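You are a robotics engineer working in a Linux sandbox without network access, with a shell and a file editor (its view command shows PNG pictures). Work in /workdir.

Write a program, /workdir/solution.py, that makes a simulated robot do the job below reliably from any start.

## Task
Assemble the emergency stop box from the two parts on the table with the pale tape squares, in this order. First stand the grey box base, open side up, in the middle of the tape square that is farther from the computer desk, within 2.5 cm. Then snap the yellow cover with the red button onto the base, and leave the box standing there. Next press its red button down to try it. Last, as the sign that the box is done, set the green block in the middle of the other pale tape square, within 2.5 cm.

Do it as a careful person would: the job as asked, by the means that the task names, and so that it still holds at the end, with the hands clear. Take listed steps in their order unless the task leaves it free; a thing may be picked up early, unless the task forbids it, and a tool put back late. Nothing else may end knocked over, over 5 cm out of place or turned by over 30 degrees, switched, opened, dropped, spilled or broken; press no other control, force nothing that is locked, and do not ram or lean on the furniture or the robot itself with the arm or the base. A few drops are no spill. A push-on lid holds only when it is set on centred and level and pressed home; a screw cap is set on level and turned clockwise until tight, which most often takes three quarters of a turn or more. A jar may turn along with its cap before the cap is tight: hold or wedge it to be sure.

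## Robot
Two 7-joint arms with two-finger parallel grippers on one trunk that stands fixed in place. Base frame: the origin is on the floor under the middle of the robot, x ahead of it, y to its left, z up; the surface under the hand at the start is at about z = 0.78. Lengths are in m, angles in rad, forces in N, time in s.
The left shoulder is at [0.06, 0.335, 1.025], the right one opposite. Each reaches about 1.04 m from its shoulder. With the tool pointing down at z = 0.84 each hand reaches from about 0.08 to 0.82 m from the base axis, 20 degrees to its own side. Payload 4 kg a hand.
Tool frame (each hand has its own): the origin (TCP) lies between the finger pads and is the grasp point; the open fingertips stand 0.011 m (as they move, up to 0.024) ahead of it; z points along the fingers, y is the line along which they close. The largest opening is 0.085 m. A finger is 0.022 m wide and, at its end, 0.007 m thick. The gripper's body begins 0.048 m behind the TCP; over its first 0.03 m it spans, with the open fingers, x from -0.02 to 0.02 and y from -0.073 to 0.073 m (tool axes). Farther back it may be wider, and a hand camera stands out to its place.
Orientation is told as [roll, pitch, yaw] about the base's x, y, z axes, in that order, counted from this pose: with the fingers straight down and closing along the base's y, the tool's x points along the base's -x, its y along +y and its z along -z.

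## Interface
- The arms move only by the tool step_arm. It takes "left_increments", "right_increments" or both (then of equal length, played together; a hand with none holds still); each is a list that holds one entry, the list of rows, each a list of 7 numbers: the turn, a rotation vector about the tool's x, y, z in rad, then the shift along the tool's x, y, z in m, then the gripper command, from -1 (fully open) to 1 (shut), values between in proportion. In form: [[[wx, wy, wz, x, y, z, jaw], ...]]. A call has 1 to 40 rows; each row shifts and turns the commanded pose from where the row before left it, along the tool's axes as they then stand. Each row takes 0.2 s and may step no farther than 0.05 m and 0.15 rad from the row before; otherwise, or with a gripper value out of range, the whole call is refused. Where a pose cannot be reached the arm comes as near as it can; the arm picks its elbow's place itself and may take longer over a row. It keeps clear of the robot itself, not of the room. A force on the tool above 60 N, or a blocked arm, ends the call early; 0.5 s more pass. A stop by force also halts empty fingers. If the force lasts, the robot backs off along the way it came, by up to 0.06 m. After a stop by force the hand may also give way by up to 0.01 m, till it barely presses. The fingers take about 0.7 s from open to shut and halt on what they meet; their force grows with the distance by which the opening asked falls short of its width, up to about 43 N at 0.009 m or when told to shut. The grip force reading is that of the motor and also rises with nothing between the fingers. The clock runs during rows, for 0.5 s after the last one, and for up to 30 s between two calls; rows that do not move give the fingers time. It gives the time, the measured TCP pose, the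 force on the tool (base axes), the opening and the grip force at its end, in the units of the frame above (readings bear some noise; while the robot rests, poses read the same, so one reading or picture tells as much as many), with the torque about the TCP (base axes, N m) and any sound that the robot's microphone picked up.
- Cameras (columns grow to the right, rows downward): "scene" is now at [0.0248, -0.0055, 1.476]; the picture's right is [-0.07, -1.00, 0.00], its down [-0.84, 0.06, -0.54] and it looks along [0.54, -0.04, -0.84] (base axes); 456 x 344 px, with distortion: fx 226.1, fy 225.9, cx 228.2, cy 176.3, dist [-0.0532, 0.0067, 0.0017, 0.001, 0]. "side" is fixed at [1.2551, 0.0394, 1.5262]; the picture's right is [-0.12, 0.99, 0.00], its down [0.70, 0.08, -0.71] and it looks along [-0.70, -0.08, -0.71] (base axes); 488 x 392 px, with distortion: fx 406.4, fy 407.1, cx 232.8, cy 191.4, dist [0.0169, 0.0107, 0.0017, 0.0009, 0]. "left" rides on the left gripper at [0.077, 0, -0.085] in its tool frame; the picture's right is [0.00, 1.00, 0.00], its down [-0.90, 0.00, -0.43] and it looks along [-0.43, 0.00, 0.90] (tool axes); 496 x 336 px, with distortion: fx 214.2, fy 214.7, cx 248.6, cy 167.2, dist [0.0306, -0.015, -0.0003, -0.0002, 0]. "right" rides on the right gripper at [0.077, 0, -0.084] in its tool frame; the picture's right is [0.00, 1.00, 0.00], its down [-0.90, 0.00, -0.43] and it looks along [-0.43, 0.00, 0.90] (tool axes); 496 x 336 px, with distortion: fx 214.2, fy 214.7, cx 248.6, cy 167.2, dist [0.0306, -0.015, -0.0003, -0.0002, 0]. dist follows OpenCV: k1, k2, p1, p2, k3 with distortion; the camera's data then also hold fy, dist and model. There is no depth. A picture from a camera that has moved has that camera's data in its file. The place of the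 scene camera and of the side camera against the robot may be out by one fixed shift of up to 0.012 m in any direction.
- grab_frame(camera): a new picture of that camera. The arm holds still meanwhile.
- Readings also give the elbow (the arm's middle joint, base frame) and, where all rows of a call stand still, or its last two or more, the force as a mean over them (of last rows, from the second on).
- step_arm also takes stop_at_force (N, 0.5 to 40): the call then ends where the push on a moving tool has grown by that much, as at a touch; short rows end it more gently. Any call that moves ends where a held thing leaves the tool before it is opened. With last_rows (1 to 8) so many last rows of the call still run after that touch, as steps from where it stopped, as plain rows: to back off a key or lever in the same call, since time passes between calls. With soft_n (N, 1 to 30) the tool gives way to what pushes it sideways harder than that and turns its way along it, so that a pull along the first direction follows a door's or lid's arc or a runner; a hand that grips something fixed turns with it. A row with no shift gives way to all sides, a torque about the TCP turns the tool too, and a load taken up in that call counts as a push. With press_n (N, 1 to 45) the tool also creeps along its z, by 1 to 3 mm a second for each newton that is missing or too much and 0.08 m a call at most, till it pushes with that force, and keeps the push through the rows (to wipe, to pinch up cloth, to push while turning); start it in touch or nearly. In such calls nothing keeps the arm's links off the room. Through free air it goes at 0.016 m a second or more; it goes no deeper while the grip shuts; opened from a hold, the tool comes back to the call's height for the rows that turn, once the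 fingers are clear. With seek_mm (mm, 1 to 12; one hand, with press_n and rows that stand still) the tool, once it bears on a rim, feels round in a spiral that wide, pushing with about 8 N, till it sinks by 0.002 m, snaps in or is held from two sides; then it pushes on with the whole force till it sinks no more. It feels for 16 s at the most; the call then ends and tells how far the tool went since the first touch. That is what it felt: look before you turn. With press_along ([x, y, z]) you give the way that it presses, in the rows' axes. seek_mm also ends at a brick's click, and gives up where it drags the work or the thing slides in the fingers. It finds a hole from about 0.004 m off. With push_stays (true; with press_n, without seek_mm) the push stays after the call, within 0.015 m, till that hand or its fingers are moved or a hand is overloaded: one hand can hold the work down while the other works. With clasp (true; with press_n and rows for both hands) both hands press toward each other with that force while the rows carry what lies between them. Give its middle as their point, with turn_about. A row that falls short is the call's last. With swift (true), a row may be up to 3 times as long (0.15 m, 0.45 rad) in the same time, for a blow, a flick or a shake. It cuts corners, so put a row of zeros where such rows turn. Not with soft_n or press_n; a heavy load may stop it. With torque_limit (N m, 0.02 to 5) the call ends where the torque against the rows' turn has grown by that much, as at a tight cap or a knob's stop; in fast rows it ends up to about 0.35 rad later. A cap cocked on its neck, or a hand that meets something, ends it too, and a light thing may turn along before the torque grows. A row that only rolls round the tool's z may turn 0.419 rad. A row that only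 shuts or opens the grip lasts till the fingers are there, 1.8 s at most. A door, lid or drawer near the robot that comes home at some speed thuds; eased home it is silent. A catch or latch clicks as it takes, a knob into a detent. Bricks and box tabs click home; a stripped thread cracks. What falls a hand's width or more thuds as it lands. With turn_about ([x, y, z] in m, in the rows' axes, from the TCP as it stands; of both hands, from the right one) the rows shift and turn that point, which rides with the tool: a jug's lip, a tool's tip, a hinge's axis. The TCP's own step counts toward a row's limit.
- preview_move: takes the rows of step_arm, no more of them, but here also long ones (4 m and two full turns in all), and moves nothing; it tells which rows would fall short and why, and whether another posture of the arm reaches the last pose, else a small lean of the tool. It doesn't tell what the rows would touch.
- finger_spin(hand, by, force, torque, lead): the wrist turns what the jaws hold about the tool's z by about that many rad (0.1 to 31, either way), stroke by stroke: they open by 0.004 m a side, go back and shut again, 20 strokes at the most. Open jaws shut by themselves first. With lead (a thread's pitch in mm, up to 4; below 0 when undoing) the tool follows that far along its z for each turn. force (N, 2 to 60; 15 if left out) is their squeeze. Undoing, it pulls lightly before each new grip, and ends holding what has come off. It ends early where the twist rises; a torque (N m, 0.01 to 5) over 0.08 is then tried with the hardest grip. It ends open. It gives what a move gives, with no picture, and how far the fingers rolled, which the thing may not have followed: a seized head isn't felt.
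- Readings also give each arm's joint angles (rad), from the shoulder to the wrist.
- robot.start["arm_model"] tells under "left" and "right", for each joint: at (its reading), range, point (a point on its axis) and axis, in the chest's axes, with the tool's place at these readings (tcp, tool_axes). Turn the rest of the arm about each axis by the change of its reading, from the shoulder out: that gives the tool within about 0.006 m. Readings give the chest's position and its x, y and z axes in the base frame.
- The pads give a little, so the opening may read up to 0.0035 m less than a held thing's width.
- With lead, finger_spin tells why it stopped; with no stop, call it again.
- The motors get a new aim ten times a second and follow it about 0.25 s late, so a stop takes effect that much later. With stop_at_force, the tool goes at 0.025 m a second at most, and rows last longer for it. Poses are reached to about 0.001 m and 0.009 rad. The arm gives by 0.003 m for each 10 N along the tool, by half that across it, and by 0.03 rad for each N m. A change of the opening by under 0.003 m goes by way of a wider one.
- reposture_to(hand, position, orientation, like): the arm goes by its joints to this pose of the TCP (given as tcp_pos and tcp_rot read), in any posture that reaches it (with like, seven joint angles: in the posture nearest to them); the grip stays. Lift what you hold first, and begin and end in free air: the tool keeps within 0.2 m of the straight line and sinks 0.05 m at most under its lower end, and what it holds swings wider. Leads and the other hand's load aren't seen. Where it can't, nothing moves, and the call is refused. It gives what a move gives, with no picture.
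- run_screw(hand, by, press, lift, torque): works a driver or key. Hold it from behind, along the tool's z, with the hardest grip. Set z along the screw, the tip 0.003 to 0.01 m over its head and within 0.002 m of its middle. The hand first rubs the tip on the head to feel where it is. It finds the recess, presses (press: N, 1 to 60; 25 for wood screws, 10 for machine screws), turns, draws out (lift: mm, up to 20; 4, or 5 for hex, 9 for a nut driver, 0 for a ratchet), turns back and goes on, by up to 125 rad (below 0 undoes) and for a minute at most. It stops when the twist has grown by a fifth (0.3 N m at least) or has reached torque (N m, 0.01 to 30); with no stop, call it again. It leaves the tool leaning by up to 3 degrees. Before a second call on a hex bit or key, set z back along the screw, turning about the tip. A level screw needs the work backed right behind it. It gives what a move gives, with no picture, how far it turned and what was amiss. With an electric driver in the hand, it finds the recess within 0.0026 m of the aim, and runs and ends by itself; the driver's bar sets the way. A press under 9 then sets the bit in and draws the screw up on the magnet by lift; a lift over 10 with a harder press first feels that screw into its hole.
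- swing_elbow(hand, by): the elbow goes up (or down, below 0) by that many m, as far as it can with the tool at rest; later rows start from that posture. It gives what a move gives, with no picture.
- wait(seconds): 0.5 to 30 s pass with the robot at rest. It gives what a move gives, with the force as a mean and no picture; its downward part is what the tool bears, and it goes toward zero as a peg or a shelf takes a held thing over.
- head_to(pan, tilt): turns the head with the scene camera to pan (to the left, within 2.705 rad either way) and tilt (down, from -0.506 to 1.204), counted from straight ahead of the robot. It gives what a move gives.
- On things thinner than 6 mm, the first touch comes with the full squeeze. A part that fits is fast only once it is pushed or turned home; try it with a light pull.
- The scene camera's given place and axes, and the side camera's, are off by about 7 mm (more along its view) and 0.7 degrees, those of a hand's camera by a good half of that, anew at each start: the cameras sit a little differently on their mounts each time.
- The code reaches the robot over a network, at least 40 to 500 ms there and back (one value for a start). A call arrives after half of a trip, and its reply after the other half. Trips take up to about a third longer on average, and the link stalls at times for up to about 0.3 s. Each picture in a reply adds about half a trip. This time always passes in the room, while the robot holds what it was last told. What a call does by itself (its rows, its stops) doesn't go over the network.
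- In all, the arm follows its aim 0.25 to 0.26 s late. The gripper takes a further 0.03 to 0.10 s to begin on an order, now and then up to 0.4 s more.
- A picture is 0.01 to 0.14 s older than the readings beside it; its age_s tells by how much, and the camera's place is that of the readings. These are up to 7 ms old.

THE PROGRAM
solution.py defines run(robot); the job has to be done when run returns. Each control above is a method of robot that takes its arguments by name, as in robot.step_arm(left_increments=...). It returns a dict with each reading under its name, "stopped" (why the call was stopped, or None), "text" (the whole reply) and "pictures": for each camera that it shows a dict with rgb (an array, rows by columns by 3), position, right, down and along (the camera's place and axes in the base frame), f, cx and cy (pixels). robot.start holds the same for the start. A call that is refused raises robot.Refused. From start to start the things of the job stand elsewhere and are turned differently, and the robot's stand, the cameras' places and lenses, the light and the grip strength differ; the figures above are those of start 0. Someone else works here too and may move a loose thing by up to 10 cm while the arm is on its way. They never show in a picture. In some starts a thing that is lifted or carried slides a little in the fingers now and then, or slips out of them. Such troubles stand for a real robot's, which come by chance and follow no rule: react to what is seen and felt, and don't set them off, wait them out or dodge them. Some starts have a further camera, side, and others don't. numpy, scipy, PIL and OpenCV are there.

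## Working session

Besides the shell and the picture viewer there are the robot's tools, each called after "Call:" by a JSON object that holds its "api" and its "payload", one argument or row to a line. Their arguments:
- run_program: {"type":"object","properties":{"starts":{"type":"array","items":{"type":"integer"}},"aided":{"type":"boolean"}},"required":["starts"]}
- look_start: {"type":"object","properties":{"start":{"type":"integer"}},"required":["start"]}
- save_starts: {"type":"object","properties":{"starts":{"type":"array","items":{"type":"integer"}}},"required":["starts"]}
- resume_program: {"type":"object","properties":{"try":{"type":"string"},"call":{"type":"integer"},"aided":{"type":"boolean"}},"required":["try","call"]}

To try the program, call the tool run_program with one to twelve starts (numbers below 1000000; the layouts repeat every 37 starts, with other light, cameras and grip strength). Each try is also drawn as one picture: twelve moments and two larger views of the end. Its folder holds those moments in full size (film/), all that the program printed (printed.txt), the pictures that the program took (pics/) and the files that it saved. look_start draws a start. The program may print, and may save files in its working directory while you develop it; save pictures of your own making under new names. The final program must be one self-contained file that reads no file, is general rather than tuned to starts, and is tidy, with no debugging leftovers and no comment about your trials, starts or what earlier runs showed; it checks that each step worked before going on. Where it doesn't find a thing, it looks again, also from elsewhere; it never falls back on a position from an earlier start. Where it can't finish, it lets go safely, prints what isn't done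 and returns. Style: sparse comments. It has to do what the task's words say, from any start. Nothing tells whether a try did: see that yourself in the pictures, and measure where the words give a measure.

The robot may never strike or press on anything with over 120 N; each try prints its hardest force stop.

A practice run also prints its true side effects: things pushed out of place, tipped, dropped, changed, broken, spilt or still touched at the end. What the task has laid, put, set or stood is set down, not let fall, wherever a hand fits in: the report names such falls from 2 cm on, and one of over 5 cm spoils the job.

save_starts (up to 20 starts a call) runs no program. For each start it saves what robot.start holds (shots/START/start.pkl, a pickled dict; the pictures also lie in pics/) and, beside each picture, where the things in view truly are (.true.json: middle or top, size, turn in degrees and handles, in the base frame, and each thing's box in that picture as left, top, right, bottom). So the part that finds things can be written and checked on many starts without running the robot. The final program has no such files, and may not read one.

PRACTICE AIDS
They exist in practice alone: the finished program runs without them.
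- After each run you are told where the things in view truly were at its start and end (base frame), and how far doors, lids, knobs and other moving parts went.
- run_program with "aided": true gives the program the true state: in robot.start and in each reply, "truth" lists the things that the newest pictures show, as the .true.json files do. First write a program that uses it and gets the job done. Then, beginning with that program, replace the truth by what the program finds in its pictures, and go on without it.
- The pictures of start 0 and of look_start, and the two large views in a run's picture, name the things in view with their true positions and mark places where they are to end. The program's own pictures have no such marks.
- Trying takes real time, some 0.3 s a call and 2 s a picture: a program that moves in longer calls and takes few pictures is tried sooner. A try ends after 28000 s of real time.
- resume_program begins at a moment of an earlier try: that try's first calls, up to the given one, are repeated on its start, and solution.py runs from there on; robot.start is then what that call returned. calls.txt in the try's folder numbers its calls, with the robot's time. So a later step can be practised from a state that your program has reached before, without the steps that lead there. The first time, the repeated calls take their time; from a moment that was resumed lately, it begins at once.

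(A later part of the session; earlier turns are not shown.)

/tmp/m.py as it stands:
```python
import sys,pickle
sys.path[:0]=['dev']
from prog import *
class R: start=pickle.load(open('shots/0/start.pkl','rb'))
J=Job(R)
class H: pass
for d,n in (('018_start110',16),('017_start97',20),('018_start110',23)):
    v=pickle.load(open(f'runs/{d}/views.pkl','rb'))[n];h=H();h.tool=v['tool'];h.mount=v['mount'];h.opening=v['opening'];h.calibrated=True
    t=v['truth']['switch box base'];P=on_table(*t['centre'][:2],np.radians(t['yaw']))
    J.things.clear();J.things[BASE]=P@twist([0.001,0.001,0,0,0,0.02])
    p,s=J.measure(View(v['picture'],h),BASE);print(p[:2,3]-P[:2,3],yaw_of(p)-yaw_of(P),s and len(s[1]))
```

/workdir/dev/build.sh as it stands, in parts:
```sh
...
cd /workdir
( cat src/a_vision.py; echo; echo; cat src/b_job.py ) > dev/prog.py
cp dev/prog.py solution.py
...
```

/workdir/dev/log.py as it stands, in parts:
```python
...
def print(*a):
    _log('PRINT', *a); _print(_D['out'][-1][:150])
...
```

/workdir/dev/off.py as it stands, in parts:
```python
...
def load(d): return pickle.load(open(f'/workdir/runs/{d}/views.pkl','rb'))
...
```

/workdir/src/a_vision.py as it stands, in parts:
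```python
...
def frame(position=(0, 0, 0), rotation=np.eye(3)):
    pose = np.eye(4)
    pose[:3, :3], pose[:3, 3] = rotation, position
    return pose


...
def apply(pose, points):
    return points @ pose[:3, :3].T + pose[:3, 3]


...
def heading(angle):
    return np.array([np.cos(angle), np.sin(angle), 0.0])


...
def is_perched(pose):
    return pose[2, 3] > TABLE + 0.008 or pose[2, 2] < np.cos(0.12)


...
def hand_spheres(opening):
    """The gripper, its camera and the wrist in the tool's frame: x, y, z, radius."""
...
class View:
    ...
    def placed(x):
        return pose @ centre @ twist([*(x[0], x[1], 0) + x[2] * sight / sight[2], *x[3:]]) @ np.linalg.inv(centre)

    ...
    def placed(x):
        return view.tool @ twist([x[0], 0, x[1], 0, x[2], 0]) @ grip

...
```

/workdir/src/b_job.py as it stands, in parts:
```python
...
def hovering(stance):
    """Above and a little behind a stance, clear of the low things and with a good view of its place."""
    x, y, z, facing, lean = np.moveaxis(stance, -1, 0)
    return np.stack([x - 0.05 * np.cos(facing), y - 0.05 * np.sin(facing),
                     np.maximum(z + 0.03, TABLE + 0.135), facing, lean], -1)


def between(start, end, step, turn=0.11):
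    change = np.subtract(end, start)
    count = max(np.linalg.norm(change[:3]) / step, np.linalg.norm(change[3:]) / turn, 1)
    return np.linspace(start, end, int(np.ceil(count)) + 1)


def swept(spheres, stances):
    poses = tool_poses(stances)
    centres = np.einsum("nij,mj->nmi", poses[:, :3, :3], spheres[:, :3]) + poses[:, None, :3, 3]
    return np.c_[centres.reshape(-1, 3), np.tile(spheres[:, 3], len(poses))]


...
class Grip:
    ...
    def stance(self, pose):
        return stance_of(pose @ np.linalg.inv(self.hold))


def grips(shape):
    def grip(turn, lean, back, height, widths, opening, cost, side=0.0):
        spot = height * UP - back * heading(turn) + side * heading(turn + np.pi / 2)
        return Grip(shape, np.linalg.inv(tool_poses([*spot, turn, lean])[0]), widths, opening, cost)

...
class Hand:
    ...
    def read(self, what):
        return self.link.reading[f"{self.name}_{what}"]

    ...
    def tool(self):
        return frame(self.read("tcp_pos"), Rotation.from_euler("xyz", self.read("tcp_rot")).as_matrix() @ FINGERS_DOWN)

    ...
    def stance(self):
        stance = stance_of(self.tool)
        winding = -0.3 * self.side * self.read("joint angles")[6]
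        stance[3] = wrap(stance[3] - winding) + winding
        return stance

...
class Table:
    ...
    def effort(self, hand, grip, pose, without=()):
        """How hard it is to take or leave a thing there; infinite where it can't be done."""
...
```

```bash
cd /workdir; awk 'length>120 {print FNR": "$0}' solution.py
```

```text
402:             pivot = placed(start) @ frame(shape.marks.mean(0)) @ frame(rotation=(placed(start)[:3, :3].T @ view.tool[:3, :3]))
607:         by_arch = [grip(turn, lean, 0.024 * np.sin(lean) - 0.004, 0.05, (-0.001, 0.012), 0.03, 5 + abs(lean - 0.5), side)
804:         detours = [np.zeros(3)] + [reach * heading(angle) for reach in (0.07, 0.14, 0.22) for angle in np.arange(8) * np.pi / 4]
809:                 corners = [start, first, *([(first + last) / 2 + np.r_[detour, 0, 0]] if detour.any() else []), last, end]
826:         gap = self.gap(swept(hand_spheres(grip.opening), between(hovering(stance), stance, 0.015)), (grip.shape, *without))
848:         options = [(grip.cost + self.effort(hand, grip, pose), hand, grip) for hand in self.hands for grip in grips(shape)
908:         stances = np.array([(0, 0, 0, facing, lean) for facing in np.arange(-2, 2.1, 0.2) for lean in (0.3, 0.45, 0.6, 0.8)])
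950:         missing = [shape.name for shape in self.parts if shape not in self.things] + ["tape squares"] * (len(squares) < 2)
986:                 first, last = (min(near, key=lambda stance: round(abs(stance[3] - far[0][3] - turn), 2)) for turn in (-0.6, 0.6))
```

```bash
cd /workdir; python3 - <<'E'
def sub(f,pairs):
    s=open(f).read()
    for a,b in pairs:
        assert s.count(a)==1,a
        s=s.replace(a,b)
    open(f,'w').write(s)
sub('src/a_vision.py',[("pivot = placed(start) @ frame(shape.marks.mean(0)) @ frame(rotation=(placed(start)[:3, :3].T @ view.tool[:3, :3]))",
"pivot = frame(apply(placed(start), shape.marks.mean(0)), view.tool[:3, :3])")])
sub('src/b_job.py',[
("""        by_arch = [grip(turn, lean, 0.024 * np.sin(lean) - 0.004, 0.05, (-0.001, 0.012), 0.03, 5 + abs(lean - 0.5), side)
""","""        by_arch = [grip(turn, lean, 0.024 * np.sin(lean) - 0.004, 0.05, (-0.001, 0.012), 0.03,
                        5 + abs(lean - 0.5), side)
"""),
("""        detours = [np.zeros(3)] + [reach * heading(angle) for reach in (0.07, 0.14, 0.22) for angle in np.arange(8) * np.pi / 4]
""","""        detours = [np.zeros(3)] + [far * heading(n * np.pi / 4) for far in (0.07, 0.14, 0.22) for n in range(8)]
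"""),
("""                corners = [start, first, *([(first + last) / 2 + np.r_[detour, 0, 0]] if detour.any() else []), last, end]
""","""                bend = [(first + last) / 2 + np.r_[detour, 0, 0]] if detour.any() else []
                corners = [start, first, *bend, last, end]
"""),
("""        gap = self.gap(swept(hand_spheres(grip.opening), between(hovering(stance), stance, 0.015)), (grip.shape, *without))
""","""        approach = swept(hand_spheres(grip.opening), between(hovering(stance), stance, 0.015))
        gap = self.gap(approach, (grip.shape, *without))
"""),
("""        options = [(grip.cost + self.effort(hand, grip, pose), hand, grip) for hand in self.hands for grip in grips(shape)
                   if not (is_perched(pose) if grip.by_sides else onto)]
""","""        usable = [grip for grip in grips(shape) if not (is_perched(pose) if grip.by_sides else onto)]
        options = [(grip.cost + self.effort(hand, grip, pose), hand, grip) for hand in self.hands for grip in usable]
"""),
("""        stances = np.array([(0, 0, 0, facing, lean) for facing in np.arange(-2, 2.1, 0.2) for lean in (0.3, 0.45, 0.6, 0.8)])
""","""        stances = np.array([(0, 0, 0, facing, lean)
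                            for facing in np.arange(-2, 2.1, 0.2) for lean in (0.3, 0.45, 0.6, 0.8)])
"""),
("""        missing = [shape.name for shape in self.parts if shape not in self.things] + ["tape squares"] * (len(squares) < 2)
""","""        missing = [shape.name for shape in self.parts if shape not in self.things]
        if len(squares) < 2:
            missing.append("tape squares")
"""),
("""                first, last = (min(near, key=lambda stance: round(abs(stance[3] - far[0][3] - turn), 2)) for turn in (-0.6, 0.6))
""","""                first, last = (min(near, key=lambda stance: round(abs(stance[3] - far[0][3] - turn), 2))
                               for turn in (-0.6, 0.6))
"""),
])
E
dev/build.sh; python3 /tmp/m.py; timeout 200 python3 dev/tp4.py 5 10 random; md5sum solution.py; tail -5 solution.py
```

```text
1265 solution.py
[-0.00058258 -0.00054392] -0.0004434899699465866 4
[-0.00077927 -0.00043994] -0.006210140249972795 3
[-0.00057004 -0.00042702] -0.007557526553596761 3
done
6cd75a57f8aa4bcf7bac992b39f16209  solution.py
             ("see that the box is still in its square", job.keep_box)]
    while steps and job.persist(steps[0][1]):
        steps.pop(0)
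    job.persist(job.withdraw)
    print("Not done: " + "; ".join(name for name, _ in steps) if steps else "The job is done.")
```

Call:
{"api": "run_program", "payload": {
  "starts": [222,223,224,225,226,227,228,229,230,231,232,233]
}}

```text
start 222: the program ran to its end; ended at 300 s after 174 calls; force stops 0; side effects: none; picture: runs/019_start222/film.png
truly, at the start (base frame, m): switch box base middle [0.518, -0.04, 0.802], turned -148.0 degrees; near tape square top [0.731, -0.213, 0.78], turned 0.0 degrees; red stop button middle [0.57, -0.27, 0.845], slid to 0.0 (shut 0.0, open 0.004); green wooden block middle [0.899, 0.188, 0.797], turned -136.0 degrees; far tape square top [0.568, 0.095, 0.78], turned 0.0 degrees; contact actuator middle [0.518, -0.04, 0.808], slid to -0.0 (shut 0.0, open 0.004); switch box cover middle [0.57, -0.27, 0.803], turned 0.0 degrees
truly, at the end (base frame, m): switch box base middle [0.728, -0.208, 0.802], turned -112.0 degrees; near tape square top [0.731, -0.213, 0.78], turned 0.0 degrees; red stop button middle [0.728, -0.208, 0.859], slid to 0.0045 (shut 0.0, open 0.004); green wooden block middle [0.57, 0.097, 0.797], turned 169.0 degrees; far tape square top [0.568, 0.095, 0.78], turned 0.0 degrees; orange wooden block middle [0.527, -0.606, 0.802], turned -7.0 degrees; white wooden block middle [0.591, -0.604, 0.802], turned 5.0 degrees; yellow wooden block middle [0.525, -0.676, 0.802], turned 4.0 degrees; block tray middle [0.605, -0.64, 0.793], turned 0.0 degrees; yellow wooden block middle [0.76, -0.515, 0.797], turned 22.0 degrees; switch box cover middle [0.728, -0.208, 0.822], turned 68.0 degrees
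truly, parts that move: red stop button slides from 0 (shut) to 4 (open) mm: 0 at the start, 0 to 4.5 on the way, 4.5 at the end; contact actuator slides from 0 (shut) to 4 (open) mm: -0 at the start, -0 to -0 on the way, -0 at the end; pendant enabling bar slides from 0 (shut) to 2 (open) mm: -0 at the start, -0 to -0 on the way, -0 at the end; pendant store key slides from 0 (shut) to 2 (open) mm: -0 at the start, -0 to -0 on the way, -0 at the end; pendant speed key slides from 0 (shut) to 2 (open) mm: -0 at the start, -0 to -0 on the way, -0 at the end
The job is done.

start 223: the program ran to its end; ended at 278 s after 177 calls; force stops 0; side effects: none; picture: runs/019_start223/film.png
truly, at the start (base frame, m): switch box base middle [0.626, -0.081, 0.802], turned 74.0 degrees; near tape square top [0.731, -0.213, 0.78], turned 0.0 degrees; red stop button middle [0.57, -0.27, 0.845], slid to 0.0 (shut 0.0, open 0.004); green wooden block middle [0.884, 0.136, 0.797], turned -9.0 degrees; far tape square top [0.568, 0.095, 0.78], turned 0.0 degrees; switch box cover middle [0.57, -0.27, 0.803], turned 0.0 degrees; orange wooden block middle [0.527, -0.606, 0.802], turned -7.0 degrees; white wooden block middle [0.591, -0.604, 0.802], turned 5.0 degrees; contact actuator middle [0.626, -0.081, 0.808], slid to -0.0 (shut 0.0, open 0.004); yellow wooden block middle [0.76, -0.515, 0.797], turned 22.0 degrees; block tray middle [0.605, -0.64, 0.793], turned 0.0 degrees; yellow wooden block middle [0.525, -0.676, 0.802], turned 4.0 degrees; blue wooden block middle [0.765, -0.685, 0.797], turned 40.0 degrees
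truly, at the end (base frame, m): switch box base middle [0.726, -0.21, 0.802], turned 68.0 degrees; near tape square top [0.731, -0.213, 0.78], turned 0.0 degrees; red stop button middle [0.726, -0.21, 0.859], slid to 0.0044 (shut 0.0, open 0.004); green wooden block middle [0.568, 0.096, 0.797], turned -59.0 degrees; far tape square top [0.568, 0.095, 0.78], turned 0.0 degrees; orange wooden block middle [0.527, -0.606, 0.802], turned -7.0 degrees; white wooden block middle [0.591, -0.604, 0.802], turned 5.0 degrees; yellow wooden block middle [0.525, -0.676, 0.802], turned 4.0 degrees; block tray middle [0.605, -0.64, 0.793], turned 0.0 degrees; yellow wooden block middle [0.76, -0.515, 0.797], turned 22.0 degrees; switch box cover middle [0.726, -0.21, 0.822], turned 67.0 degrees
truly, parts that move: red stop button slides from 0 (shut) to 4 (open) mm: 0 at the start, 0 to 4.5 on the way, 4.4 at the end; contact actuator slides from 0 (shut) to 4 (open) mm: -0 at the start, -0 to -0 on the way, -0 at the end
The job is done.

start 224: the program ran to its end; ended at 264 s after 188 calls; force stops 0; side effects: none; picture: runs/019_start224/film.png
truly, at the start (base frame, m): switch box base middle [0.606, 0.092, 0.802], turned 40.0 degrees; near tape square top [0.831, -0.113, 0.78], turned 0.0 degrees; red stop button middle [0.67, -0.17, 0.845], slid to 0.0 (shut 0.0, open 0.004); green wooden block middle [0.83, 0.214, 0.797], turned 140.0 degrees; far tape square top [0.668, 0.195, 0.78], turned 0.0 degrees; contact actuator middle [0.606, 0.092, 0.808], slid to -0.0 (shut 0.0, open 0.004); switch box cover middle [0.67, -0.17, 0.803], turned 0.0 degrees
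truly, at the end (base frame, m): switch box base middle [0.831, -0.109, 0.802], turned 75.0 degrees; near tape square top [0.831, -0.113, 0.78], turned 0.0 degrees; red stop button middle [0.831, -0.109, 0.859], slid to 0.0044 (shut 0.0, open 0.004); green wooden block middle [0.67, 0.195, 0.797], turned 136.0 degrees; far tape square top [0.668, 0.195, 0.78], turned 0.0 degrees; orange wooden block middle [0.627, -0.506, 0.802], turned -7.0 degrees; yellow wooden block middle [0.625, -0.576, 0.802], turned 4.0 degrees; white wooden block middle [0.691, -0.504, 0.802], turned 5.0 degrees; block tray middle [0.705, -0.54, 0.793], turned 0.0 degrees
truly, parts that move: red stop button slides from 0 (shut) to 4 (open) mm: 0 at the start, 0 to 4.5 on the way, 4.4 at the end; contact actuator slides from 0 (shut) to 4 (open) mm: -0 at the start, -0 to 3.5 on the way, 3.4 at the end
Trying again: the base is not between the fingers
The job is done.

start 225: the program ran to its end; ended at 268 s after 184 calls; force stops 0; side effects: none; picture: runs/019_start225/film.png
truly, at the start (base frame, m): switch box base middle [0.802, 0.268, 0.802], turned 13.0 degrees; near tape square top [0.831, -0.113, 0.78], turned 0.0 degrees; red stop button middle [0.67, -0.17, 0.845], slid to 0.0 (shut 0.0, open 0.004); green wooden block middle [0.958, 0.238, 0.797], turned -60.0 degrees; far tape square top [0.668, 0.195, 0.78], turned 0.0 degrees; switch box cover middle [0.67, -0.17, 0.803], turned 0.0 degrees
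truly, at the end (base frame, m): switch box base middle [0.831, -0.106, 0.802], turned 75.0 degrees; near tape square top [0.831, -0.113, 0.78], turned 0.0 degrees; red stop button middle [0.831, -0.106, 0.859], slid to 0.0045 (shut 0.0, open 0.004); green wooden block middle [0.669, 0.197, 0.797], turned -90.0 degrees; far tape square top [0.668, 0.195, 0.78], turned 0.0 degrees; orange wooden block middle [0.627, -0.506, 0.802], turned -7.0 degrees; yellow wooden block middle [0.625, -0.576, 0.802], turned 4.0 degrees; white wooden block middle [0.691, -0.504, 0.802], turned 5.0 degrees; block tray middle [0.705, -0.54, 0.793], turned 0.0 degrees
truly, parts that move: red stop button slides from 0 (shut) to 4 (open) mm: 0 at the start, 0 to 4.5 on the way, 4.5 at the end; contact actuator slides from 0 (shut) to 4 (open) mm: -0 at the start, -0 to 3.5 on the way, 3.4 at the end; pendant store key slides from 0 (shut) to 2 (open) mm: -0 at the start, -0 to -0 on the way, -0 at the end; pendant speed key slides from 0 (shut) to 2 (open) mm: -0 at the start, -0 to -0 on the way, -0 at the end
The job is done.

start 226: the program ran to its end; ended at 283 s after 189 calls; force stops 0; side effects: none; picture: runs/019_start226/film.png
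truly, at the start (base frame, m): switch box base middle [0.558, 0.293, 0.802], turned -97.0 degrees; near tape square top [0.781, -0.063, 0.78], turned 0.0 degrees; red stop button middle [0.62, -0.12, 0.845], slid to 0.0 (shut 0.0, open 0.004); green wooden block middle [0.753, 0.193, 0.797], turned 21.0 degrees; far tape square top [0.618, 0.245, 0.78], turned 0.0 degrees; contact actuator middle [0.558, 0.293, 0.808], slid to -0.0 (shut 0.0, open 0.004); switch box cover middle [0.62, -0.12, 0.803], turned 0.0 degrees
truly, at the end (base frame, m): switch box base middle [0.779, -0.057, 0.802], turned -90.0 degrees; near tape square top [0.781, -0.063, 0.78], turned 0.0 degrees; red stop button middle [0.779, -0.057, 0.859], slid to 0.0044 (shut 0.0, open 0.004); green wooden block middle [0.62, 0.246, 0.797], turned 31.0 degrees; far tape square top [0.618, 0.245, 0.78], turned 0.0 degrees; orange wooden block middle [0.577, -0.456, 0.802], turned -7.0 degrees; yellow wooden block middle [0.575, -0.526, 0.802], turned 4.0 degrees; white wooden block middle [0.641, -0.454, 0.802], turned 5.0 degrees; block tray middle [0.655, -0.49, 0.793], turned 0.0 degrees; yellow wooden block middle [0.81, -0.365, 0.797], turned 22.0 degrees; blue wooden block middle [0.815, -0.535, 0.797], turned 40.0 degrees
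truly, parts that move: red stop button slides from 0 (shut) to 4 (open) mm: 0 at the start, 0 to 4.5 on the way, 4.4 at the end; contact actuator slides from 0 (shut) to 4 (open) mm: -0 at the start, -0 to 3.5 on the way, 3.4 at the end; pendant enabling bar slides from 0 (shut) to 2 (open) mm: -0 at the start, -0 to -0 on the way, -0 at the end
Trying again: the fingers met something on their way to the base
The job is done.

start 227: the program ran to its end; ended at 280 s after 171 calls; force stops 0; side effects: none; picture: runs/019_start227/film.png
truly, at the start (base frame, m): switch box base middle [0.695, 0.053, 0.802], turned -162.0 degrees; near tape square top [0.831, -0.113, 0.78], turned 0.0 degrees; red stop button middle [0.67, -0.17, 0.845], slid to 0.0 (shut 0.0, open 0.004); green wooden block middle [0.875, 0.271, 0.797], turned -26.0 degrees; far tape square top [0.668, 0.195, 0.78], turned 0.0 degrees; switch box cover middle [0.67, -0.17, 0.803], turned 0.0 degrees
truly, at the end (base frame, m): switch box base middle [0.83, -0.112, 0.802], turned -106.0 degrees; near tape square top [0.831, -0.113, 0.78], turned 0.0 degrees; red stop button middle [0.83, -0.112, 0.859], slid to 0.0044 (shut 0.0, open 0.004); green wooden block middle [0.67, 0.197, 0.797], turned -45.0 degrees; far tape square top [0.668, 0.195, 0.78], turned 0.0 degrees; orange wooden block middle [0.627, -0.506, 0.802], turned -7.0 degrees; yellow wooden block middle [0.625, -0.576, 0.802], turned 4.0 degrees; white wooden block middle [0.691, -0.504, 0.802], turned 5.0 degrees; block tray middle [0.705, -0.54, 0.793], turned 0.0 degrees
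truly, parts that move: red stop button slides from 0 (shut) to 4 (open) mm: 0 at the start, 0 to 4.5 on the way, 4.4 at the end; contact actuator slides from 0 (shut) to 4 (open) mm: -0 at the start, -0 to 3.5 on the way, 3.4 at the end; pendant enabling bar slides from 0 (shut) to 2 (open) mm: -0 at the start, -0 to -0 on the way, -0 at the end
Trying again: the base is not held as it should be
The job is done.

start 228: the program ran to its end; ended at 291 s after 179 calls; force stops 0; side effects: none; picture: runs/019_start228/film.png
truly, at the start (base frame, m): switch box base middle [0.722, 0.126, 0.802], turned -141.0 degrees; near tape square top [0.831, -0.113, 0.78], turned 0.0 degrees; red stop button middle [0.67, -0.17, 0.845], slid to 0.0 (shut 0.0, open 0.004); green wooden block middle [0.768, 0.015, 0.797], turned -128.0 degrees; far tape square top [0.668, 0.195, 0.78], turned 0.0 degrees; switch box cover middle [0.67, -0.17, 0.803], turned 0.0 degrees; contact actuator middle [0.722, 0.126, 0.808], slid to -0.0 (shut 0.0, open 0.004)
truly, at the end (base frame, m): switch box base middle [0.83, -0.109, 0.802], turned -105.0 degrees; near tape square top [0.831, -0.113, 0.78], turned 0.0 degrees; red stop button middle [0.83, -0.109, 0.859], slid to 0.0044 (shut 0.0, open 0.004); green wooden block middle [0.669, 0.197, 0.797], turned -135.0 degrees; far tape square top [0.668, 0.195, 0.78], turned 0.0 degrees; orange wooden block middle [0.627, -0.506, 0.802], turned -7.0 degrees; yellow wooden block middle [0.625, -0.576, 0.802], turned 4.0 degrees; white wooden block middle [0.691, -0.504, 0.802], turned 5.0 degrees; block tray middle [0.705, -0.54, 0.793], turned 0.0 degrees
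truly, parts that move: red stop button slides from 0 (shut) to 4 (open) mm: 0 at the start, 0 to 4.5 on the way, 4.4 at the end; contact actuator slides from 0 (shut) to 4 (open) mm: -0 at the start, -0 to 3.5 on the way, 3.4 at the end; pendant enabling bar slides from 0 (shut) to 2 (open) mm: -0 at the start, -0 to -0 on the way, -0 at the end
The job is done.

start 229: the program ran to its end; ended at 239 s after 169 calls; force stops 0; side effects: none; picture: runs/019_start229/film.png
truly, at the start (base frame, m): switch box base middle [0.617, 0.162, 0.802], turned -122.0 degrees; near tape square top [0.781, -0.063, 0.78], turned 0.0 degrees; red stop button middle [0.62, -0.12, 0.845], slid to 0.0 (shut 0.0, open 0.004); green wooden block middle [0.876, 0.338, 0.797], turned 26.0 degrees; far tape square top [0.618, 0.245, 0.78], turned 0.0 degrees; switch box cover middle [0.62, -0.12, 0.803], turned 0.0 degrees; contact actuator middle [0.617, 0.162, 0.808], slid to -0.0 (shut 0.0, open 0.004)
truly, at the end (base frame, m): switch box base middle [0.778, -0.06, 0.802], turned -135.0 degrees; near tape square top [0.781, -0.063, 0.78], turned 0.0 degrees; red stop button middle [0.778, -0.06, 0.859], slid to 0.0044 (shut 0.0, open 0.004); green wooden block middle [0.618, 0.247, 0.797], turned 30.0 degrees; far tape square top [0.618, 0.245, 0.78], turned 0.0 degrees; orange wooden block middle [0.577, -0.456, 0.802], turned -7.0 degrees; yellow wooden block middle [0.575, -0.526, 0.802], turned 4.0 degrees; white wooden block middle [0.641, -0.454, 0.802], turned 5.0 degrees; block tray middle [0.655, -0.49, 0.793], turned 0.0 degrees; blue wooden block middle [0.815, -0.535, 0.797], turned 40.0 degrees; yellow wooden block middle [0.81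, -0.365, 0.797], turned 22.0 degrees
truly, parts that move: red stop button slides from 0 (shut) to 4 (open) mm: 0 at the start, 0 to 4.5 on the way, 4.4 at the end; contact actuator slides from 0 (shut) to 4 (open) mm: -0 at the start, -0 to -0 on the way, -0 at the end; pendant enabling bar slides from 0 (shut) to 2 (open) mm: -0 at the start, -0 to -0 on the way, -0 at the end
The job is done.

start 230: the program ran to its end; ended at 248 s after 178 calls; force stops 0; side effects: none; picture: runs/019_start230/film.png
truly, at the start (base frame, m): switch box base middle [0.73, 0.063, 0.802], turned 163.0 degrees; near tape square top [0.781, -0.163, 0.78], turned 0.0 degrees; red stop button middle [0.62, -0.22, 0.845], slid to 0.0 (shut 0.0, open 0.004); green wooden block middle [0.851, 0.221, 0.797], turned -17.0 degrees; far tape square top [0.618, 0.145, 0.78], turned 0.0 degrees; switch box cover middle [0.62, -0.22, 0.803], turned 0.0 degrees; contact actuator middle [0.73, 0.063, 0.808], slid to -0.0 (shut 0.0, open 0.004)
truly, at the end (base frame, m): switch box base middle [0.781, -0.159, 0.802], turned 120.0 degrees; near tape square top [0.781, -0.163, 0.78], turned 0.0 degrees; red stop button middle [0.781, -0.159, 0.859], slid to 0.0044 (shut 0.0, open 0.004); green wooden block middle [0.619, 0.145, 0.797], turned 15.0 degrees; far tape square top [0.618, 0.145, 0.78], turned 0.0 degrees; orange wooden block middle [0.577, -0.556, 0.802], turned -7.0 degrees; white wooden block middle [0.641, -0.554, 0.802], turned 5.0 degrees; yellow wooden block middle [0.575, -0.626, 0.802], turned 4.0 degrees; block tray middle [0.655, -0.59, 0.793], turned 0.0 degrees; yellow wooden block middle [0.81, -0.465, 0.797], turned 22.0 degrees
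truly, parts that move: red stop button slides from 0 (shut) to 4 (open) mm: 0 at the start, 0 to 4.5 on the way, 4.4 at the end; contact actuator slides from 0 (shut) to 4 (open) mm: -0 at the start, -0 to 3.5 on the way, 3.4 at the end; pendant stop button slides from 0 (shut) to 4 (open) mm: 0 at the start, 0 to 0 on the way, 0 at the end; pendant enabling bar slides from 0 (shut) to 2 (open) mm: -0 at the start, -0 to -0 on the way, -0 at the end
Trying again: the fingers met something on their way to the base
The job is done.

start 231: the program ran to its end; ended at 255 s after 172 calls; force stops 0; side effects: none; picture: runs/019_start231/film.png
truly, at the start (base frame, m): switch box base middle [0.875, -0.115, 0.802], turned -47.0 degrees; near tape square top [0.781, -0.063, 0.78], turned 0.0 degrees; red stop button middle [0.62, -0.12, 0.845], slid to 0.0 (shut 0.0, open 0.004); green wooden block middle [0.725, 0.189, 0.797], turned 164.0 degrees; far tape square top [0.618, 0.245, 0.78], turned 0.0 degrees; switch box cover middle [0.62, -0.12, 0.803], turned 0.0 degrees; orange wooden block middle [0.577, -0.456, 0.802], turned -7.0 degrees; white wooden block middle [0.641, -0.454, 0.802], turned 5.0 degrees; yellow wooden block middle [0.575, -0.526, 0.802], turned 4.0 degrees; block tray middle [0.655, -0.49, 0.793], turned 0.0 degrees
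truly, at the end (base frame, m): switch box base middle [0.778, -0.059, 0.802], turned -105.0 degrees; near tape square top [0.781, -0.063, 0.78], turned 0.0 degrees; red stop button middle [0.778, -0.059, 0.859], slid to 0.0044 (shut 0.0, open 0.004); green wooden block middle [0.618, 0.248, 0.797], turned -150.0 degrees; far tape square top [0.618, 0.245, 0.78], turned 0.0 degrees; orange wooden block middle [0.577, -0.456, 0.802], turned -7.0 degrees; yellow wooden block middle [0.575, -0.526, 0.802], turned 4.0 degrees; white wooden block middle [0.641, -0.454, 0.802], turned 5.0 degrees; block tray middle [0.655, -0.49, 0.793], turned 0.0 degrees; blue wooden block middle [0.815, -0.535, 0.797], turned 40.0 degrees; yellow wooden block middle [0.81, -0.365, 0.797], turned 22.0 degrees
truly, parts that move: red stop button slides from 0 (shut) to 4 (open) mm: 0 at the start, 0 to 4.5 on the way, 4.4 at the end; contact actuator slides from 0 (shut) to 4 (open) mm: -0 at the start, -0 to 3.5 on the way, 3.4 at the end; pendant enabling bar slides from 0 (shut) to 2 (open) mm: -0 at the start, -0 to -0 on the way, -0 at the end; pendant stop button slides from 0 (shut) to 4 (open) mm: 0 at the start, 0 to 0 on the way, 0 at the end
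The job is done.

start 232: the program ran to its end; ended at 241 s after 176 calls; force stops 0; side effects: none; picture: runs/019_start232/film.png
truly, at the start (base frame, m): switch box base middle [0.727, 0.186, 0.802], turned 107.0 degrees; near tape square top [0.831, -0.063, 0.78], turned 0.0 degrees; red stop button middle [0.67, -0.12, 0.845], slid to 0.0 (shut 0.0, open 0.004); green wooden block middle [0.706, 0.335, 0.797], turned -75.0 degrees; far tape square top [0.668, 0.245, 0.78], turned 0.0 degrees; switch box cover middle [0.67, -0.12, 0.803], turned 0.0 degrees; contact actuator middle [0.727, 0.186, 0.808], slid to -0.0 (shut 0.0, open 0.004)
truly, at the end (base frame, m): switch box base middle [0.832, -0.06, 0.802], turned 105.0 degrees; near tape square top [0.831, -0.063, 0.78], turned 0.0 degrees; red stop button middle [0.832, -0.06, 0.859], slid to 0.0045 (shut 0.0, open 0.004); green wooden block middle [0.668, 0.245, 0.797], turned -60.0 degrees; far tape square top [0.668, 0.245, 0.78], turned 0.0 degrees; orange wooden block middle [0.627, -0.456, 0.802], turned -7.0 degrees; yellow wooden block middle [0.625, -0.526, 0.802], turned 4.0 degrees; white wooden block middle [0.691, -0.454, 0.802], turned 5.0 degrees; block tray middle [0.705, -0.49, 0.793], turned 0.0 degrees
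truly, parts that move: red stop button slides from 0 (shut) to 4 (open) mm: 0 at the start, 0 to 4.5 on the way, 4.5 at the end; contact actuator slides from 0 (shut) to 4 (open) mm: -0 at the start, -0 to 3.5 on the way, 3.4 at the end; pendant stop button slides from 0 (shut) to 4 (open) mm: 0 at the start, 0 to 0 on the way, 0 at the end
The job is done.

start 233: the program ran to its end; ended at 253 s after 173 calls; force stops 0; side effects: none; picture: runs/019_start233/film.png
truly, at the start (base frame, m): switch box base middle [0.819, 0.254, 0.802], turned -81.0 degrees; near tape square top [0.831, -0.063, 0.78], turned 0.0 degrees; red stop button middle [0.67, -0.12, 0.845], slid to 0.0 (shut 0.0, open 0.004); green wooden block middle [0.592, 0.173, 0.797], turned 17.0 degrees; far tape square top [0.668, 0.245, 0.78], turned 0.0 degrees; switch box cover middle [0.67, -0.12, 0.803], turned 0.0 degrees; contact actuator middle [0.819, 0.254, 0.808], slid to -0.0 (shut 0.0, open 0.004)
truly, at the end (base frame, m): switch box base middle [0.828, -0.058, 0.802], turned -97.0 degrees; near tape square top [0.831, -0.063, 0.78], turned 0.0 degrees; red stop button middle [0.828, -0.058, 0.859], slid to 0.0045 (shut 0.0, open 0.004); green wooden block middle [0.669, 0.249, 0.797], turned 30.0 degrees; far tape square top [0.668, 0.245, 0.78], turned 0.0 degrees; orange wooden block middle [0.627, -0.456, 0.802], turned -7.0 degrees; yellow wooden block middle [0.625, -0.526, 0.802], turned 4.0 degrees; white wooden block middle [0.691, -0.454, 0.802], turned 5.0 degrees; block tray middle [0.705, -0.49, 0.793], turned 0.0 degrees
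truly, parts that move: red stop button slides from 0 (shut) to 4 (open) mm: 0 at the start, 0 to 4.5 on the way, 4.5 at the end; contact actuator slides from 0 (shut) to 4 (open) mm: -0 at the start, -0 to 3.5 on the way, 3.4 at the end; pendant enabling bar slides from 0 (shut) to 2 (open) mm: -0 at the start, -0 to -0 on the way, -0 at the end
The job is done.
```

```bash
cd /workdir; python3 - <<'E'
import pickle,glob
n_seen=n_zero=n_unseen=0
for f in sorted(glob.glob('runs/01[3-8]_*/views.pkl')):
    V=pickle.load(open(f,'rb'))
    prev=None;fresh=[]
    for v in V:
        a=v['truth'].get('contact actuator');b=v['truth'].get('red stop button')
        if a and b and b['now']>0.003 and a!=prev: fresh.append(a['now'])
        prev=a
    if fresh: n_seen+=1;n_zero+=min(fresh)<0.002
    else: n_unseen+=1
print('runs where actuator listed afresh after press',n_seen,'of those not pushed',n_zero,'not listed afresh',n_unseen)
E
for s in 226 230; do echo == $s; grep -n "stop_at_force\|grab_frame\|stopped" runs/019_start$s/calls.txt | sed -n 1,30p | cut -c1-170 | tail -14; done; ls runs/019_start226/pics | head -50 | tr '\n' ' '
```

```text
runs where actuator listed afresh after press 41 of those not pushed 2 not listed afresh 7
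== 226
88:88 148.3 s grab_frame
97:97 159.0 s grab_frame
103:103 168.0 s grab_frame
108:108 176.5 s grab_frame
118:118 187.2 s grab_frame
122:122 193.4 s grab_frame
132:132 207.7 s grab_frame
138:138 216.4 s grab_frame
149:149 231.6 s grab_frame
155:155 238.7 s grab_frame
160:160 244.8 s grab_frame
164:164 253.1 s grab_frame
172:172 260.3 s grab_frame
181:181 271.1 s grab_frame
== 230
83:83 123.8 s grab_frame
91:91 133.1 s grab_frame
95:95 137.5 s grab_frame
100:100 145.7 s grab_frame
110:110 156.2 s grab_frame
114:114 161.7 s grab_frame
122:122 173.8 s grab_frame
126:126 178.0 s grab_frame
137:137 194.8 s grab_frame
143:143 202.8 s grab_frame
148:148 208.9 s grab_frame
153:153 217.6 s grab_frame
161:161 226.3 s grab_frame
170:170 237.7 s grab_frame
000_left.json 000_left.png 000_right.json 000_right.png 000_scene.json 000_scene.png 000_side.json 000_side.png 003_scene.json 003_scene.png 006_scene.json 006_scene.png 015_left.json 015_left.png 019_left.json 019_left.png 026_right.json 026_right.png 031_right.json 031_right.png 039_left.json 039_left.png 044_left.json 044_left.png 048_left.json 048_left.png 056_right.json 056_right.png 061_right.json 061_right.png 065_right.json 065_right.png 073_left.json 073_left.png 084_left.json 084_left.png 092_right.json 092_right.png 097_right.json 097_right.png 106_right.json 106_right.png 116_right.json 116_right.png 123_left.json 123_left.png 129_left.json 129_left.png 140_left.json 140_left.png 
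```

```bash
cd /workdir; python3 - <<'E'
import pickle,glob
for f in sorted(glob.glob('runs/01[3-8]_*/views.pkl')):
    V=pickle.load(open(f,'rb'))
    prev=None;fresh=[]
    for i,v in enumerate(V):
        a=v['truth'].get('contact actuator');b=v['truth'].get('red stop button')
        if a and b and b['now']>0.003 and a!=prev: fresh.append((i,a['now'],a['centre'],b['centre'],a.get('box')))
        prev=a
    if fresh and min(x[1] for x in fresh)<0.002: print(f,fresh)
E
sed -n 60,100p runs/019_start226/calls.txt | cut -c1-150; ls runs/019_start226/pics/*.png | xargs -n1 basename | tr '\n' ' '; echo; ls runs/019_start230/pics/*.png | xargs -n1 basename | tr '\n' ' '
```

```text
runs/014_start6/views.pkl [(27, -0.0, [0.835, -0.111, 0.808], [0.811, -0.136, 0.848], None), (29, -0.0, [0.835, -0.112, 0.808], [0.81, -0.139, 0.848], None), (30, -0.0, [0.833, -0.113, 0.808], [0.808, -0.141, 0.848], None), (32, -0.0, [0.648, 0.019, 0.808], [0.6, 0.0, 0.863], None), (33, -0.0, [0.646, 0.017, 0.808], [0.597, -0.001, 0.86], None), (34, -0.0, [0.648, 0.02, 0.808], [0.597, 0.005, 0.854], None)]
runs/014_start8/views.pkl [(24, -0.0, [0.776, -0.162, 0.808], [0.769, -0.085, 0.848], None), (25, -0.0, [0.776, -0.16, 0.808], [0.769, -0.083, 0.848], None), (26, -0.0, [0.776, -0.159, 0.808], [0.769, -0.082, 0.848], None), (27, -0.0, [0.777, -0.156, 0.808], [0.77, -0.08, 0.848], None), (29, -0.0, [0.776, -0.154, 0.808], [0.605, 0.004, 0.868], None), (35, 0.0034, [0.777, -0.153, 0.805], [0.777, -0.153, 0.859], None), (37, 0.0034, [0.778, -0.153, 0.805], [0.778, -0.153, 0.859], None), (38, 0.0034, [0.776, -0.153, 0.805], [0.776, -0.153, 0.859], None), (39, 0.0034, [0.776, -0.152, 0.805], [0.776, -0.152, 0.859], None), (40, 0.0034, [0.774, -0.153, 0.805], [0.774, -0.153, 0.859], None), (41, 0.0034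, [0.775, -0.153, 0.805], [0.775, -0.153, 0.859], None), (42, 0.0034, [0.774, -0.152, 0.805], [0.774, -0.152, 0.859], None), (43, 0.0034, [0.775, -0.151, 0.805], [0.775, -0.151, 0.859], None), (44, 0.0034, [0.778, -0.15, 0.805], [0.778, -0.15, 0.859], None), (45, 0.0034, [0.779, -0.149, 0.805], [0.779, -0.149, 0.859], None)]
60 97.6 s wait
61 97.7 s grab_frame
62 104.3 s step_arm
63 105.3 s step_arm
64 106.7 s step_arm
65 109.4 s step_arm
66 112.9 s reposture_to
67 113.0 s preview_move
68 115.5 s step_arm
69 116.6 s wait
70 116.7 s grab_frame
71 118.9 s step_arm
72 122.5 s reposture_to
73 122.5 s preview_move
74 127.7 s step_arm
75 128.8 s wait
76 128.8 s grab_frame
77 135.3 s step_arm
78 136.1 s step_arm
79 137.2 s wait
80 137.2 s grab_frame
81 138.9 s step_arm
82 141.1 s step_arm
83 141.2 s preview_move
84 141.9 s step_arm
85 142.0 s preview_move
86 147.2 s step_arm
87 148.3 s wait
88 148.3 s grab_frame
89 149.6 s step_arm
90 150.4 s step_arm
91 153.1 s step_arm
92 154.1 s wait
93 155.1 s step_arm
94 156.1 s step_arm
95 157.8 s step_arm
96 158.9 s wait
97 159.0 s grab_frame
98 159.8 s preview_move
99 163.0 s step_arm
100 163.1 s preview_move
000_left.png 000_right.png 000_scene.png 000_side.png 003_scene.png 006_scene.png 015_left.png 019_left.png 026_right.png 031_right.png 039_left.png 044_left.png 048_left.png 056_right.png 061_right.png 065_right.png 073_left.png 084_left.png 092_right.png 097_right.png 106_right.png 116_right.png 123_left.png 129_left.png 140_left.png 144_left.png 156_left.png 162_right.png 175_right.png 181_left.png 187_left.png 191_left.png 200_left.png 209_left.png 216_right.png 
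000_left.png 000_right.png 000_scene.png 000_side.png 003_scene.png 006_scene.png 015_left.png 019_left.png 026_right.png 031_right.png 039_left.png 044_left.png 048_left.png 056_right.png 061_right.png 065_right.png 070_right.png 079_right.png 083_right.png 089_right.png 098_right.png 107_right.png 112_right.png 118_right.png 129_right.png 133_right.png 143_right.png 147_right.png 160_right.png 167_left.png 172_left.png 178_left.png 186_left.png 196_left.png 203_right.png 
```

```bash
cd /workdir; python3 - <<'E'
import cv2,numpy as np
r=[[cv2.imread(f'runs/019_start{s}/pics/{n}.png') for n in ns] for s,ns in((226,('073_left','084_left')),(230,('070_right','079_right')))]
r=[[cv2.resize(i,(496,336)) for i in x] for x in r]
cv2.imwrite('dev/m1.png',np.vstack([np.hstack(x) for x in r]))
E
python3 - <<'E'
import json
for s,ns in((226,('073_left','084_left')),(230,('070_right','079_right'))):
    for n in ns: print(s,n,json.load(open(f'/workdir/runs/019_start{s}/pics/{n}.json')).get('position'))
E
```

```text
226 073_left [0.5031, 0.3002, 1.0288]
226 084_left [0.504, 0.2997, 1.0287]
230 070_right [0.7215, 0.0311, 1.0255]
230 079_right [0.7206, 0.0309, 1.0263]
```

View /workdir/dev/m1.png

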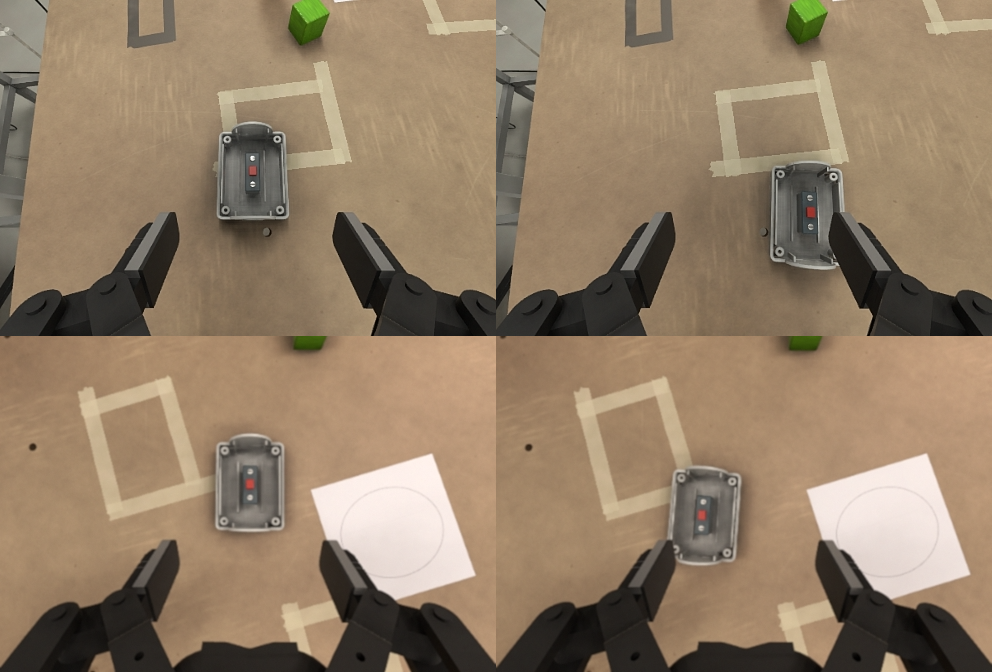

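```bash
cd /workdir; grep -h "click" runs/01[4-8]*/log.txt | sed -E 's/.*move (left|right) ([0-9]+) (True|False) \[(.*)\] err \[([^]]*)\].*/\2 \3 \5/' | awk '{print $1,$2,$5}' | sort | uniq -c; grep -h "move.* 20 " runs/014_start8/log.txt | cut -c1-140 | head -5
```

```text
      5 12 True 0.017
     26 12 True 0.018
      1 12 True 0.019
      1 309.7 PRINT the
      1 329.3 PRINT the
      1 349.5 PRINT the
      1 368.9 PRINT the
      1 388.5 PRINT the
      1 407.6 PRINT the
      1 429.2 PRINT the
      1 448.8 PRINT the
      1 468.2 PRINT the
      1 488.6 PRINT the
 308.1    move right 20 True [ 0.776 -0.152  0.905 -0.004  0.302] err [0.    0.001 0.017 0.001 0.002] F [-0.9, -0.5, 2.7] q [0.4, 0.955, 0.3
 327.6    move right 20 False [ 0.777 -0.152  0.904 -0.005  0.316] err [ 0.001  0.001  0.017 -0.001  0.016] F [-2.6, -0.2, 18.0] q [0.398, 0
 347.9    move right 20 True [ 0.776 -0.154  0.905  0.001  0.303] err [ 0.002 -0.001  0.017 -0.003  0.003] F [1.6, -0.5, 1.8] q [0.386, 0.95
 367.2    move right 20 False [ 0.776 -0.151  0.904  0.001  0.306] err [0.001 0.    0.017 0.    0.006] F [-4.7, -1.7, 17.2] q [0.384, 0.953,
 386.9    move right 20 False [ 0.775 -0.152  0.904  0.001  0.314] err [0.002 0.001 0.017 0.001 0.014] F [-3.2, -0.8, 18.8] q [0.382, 0.941,
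```

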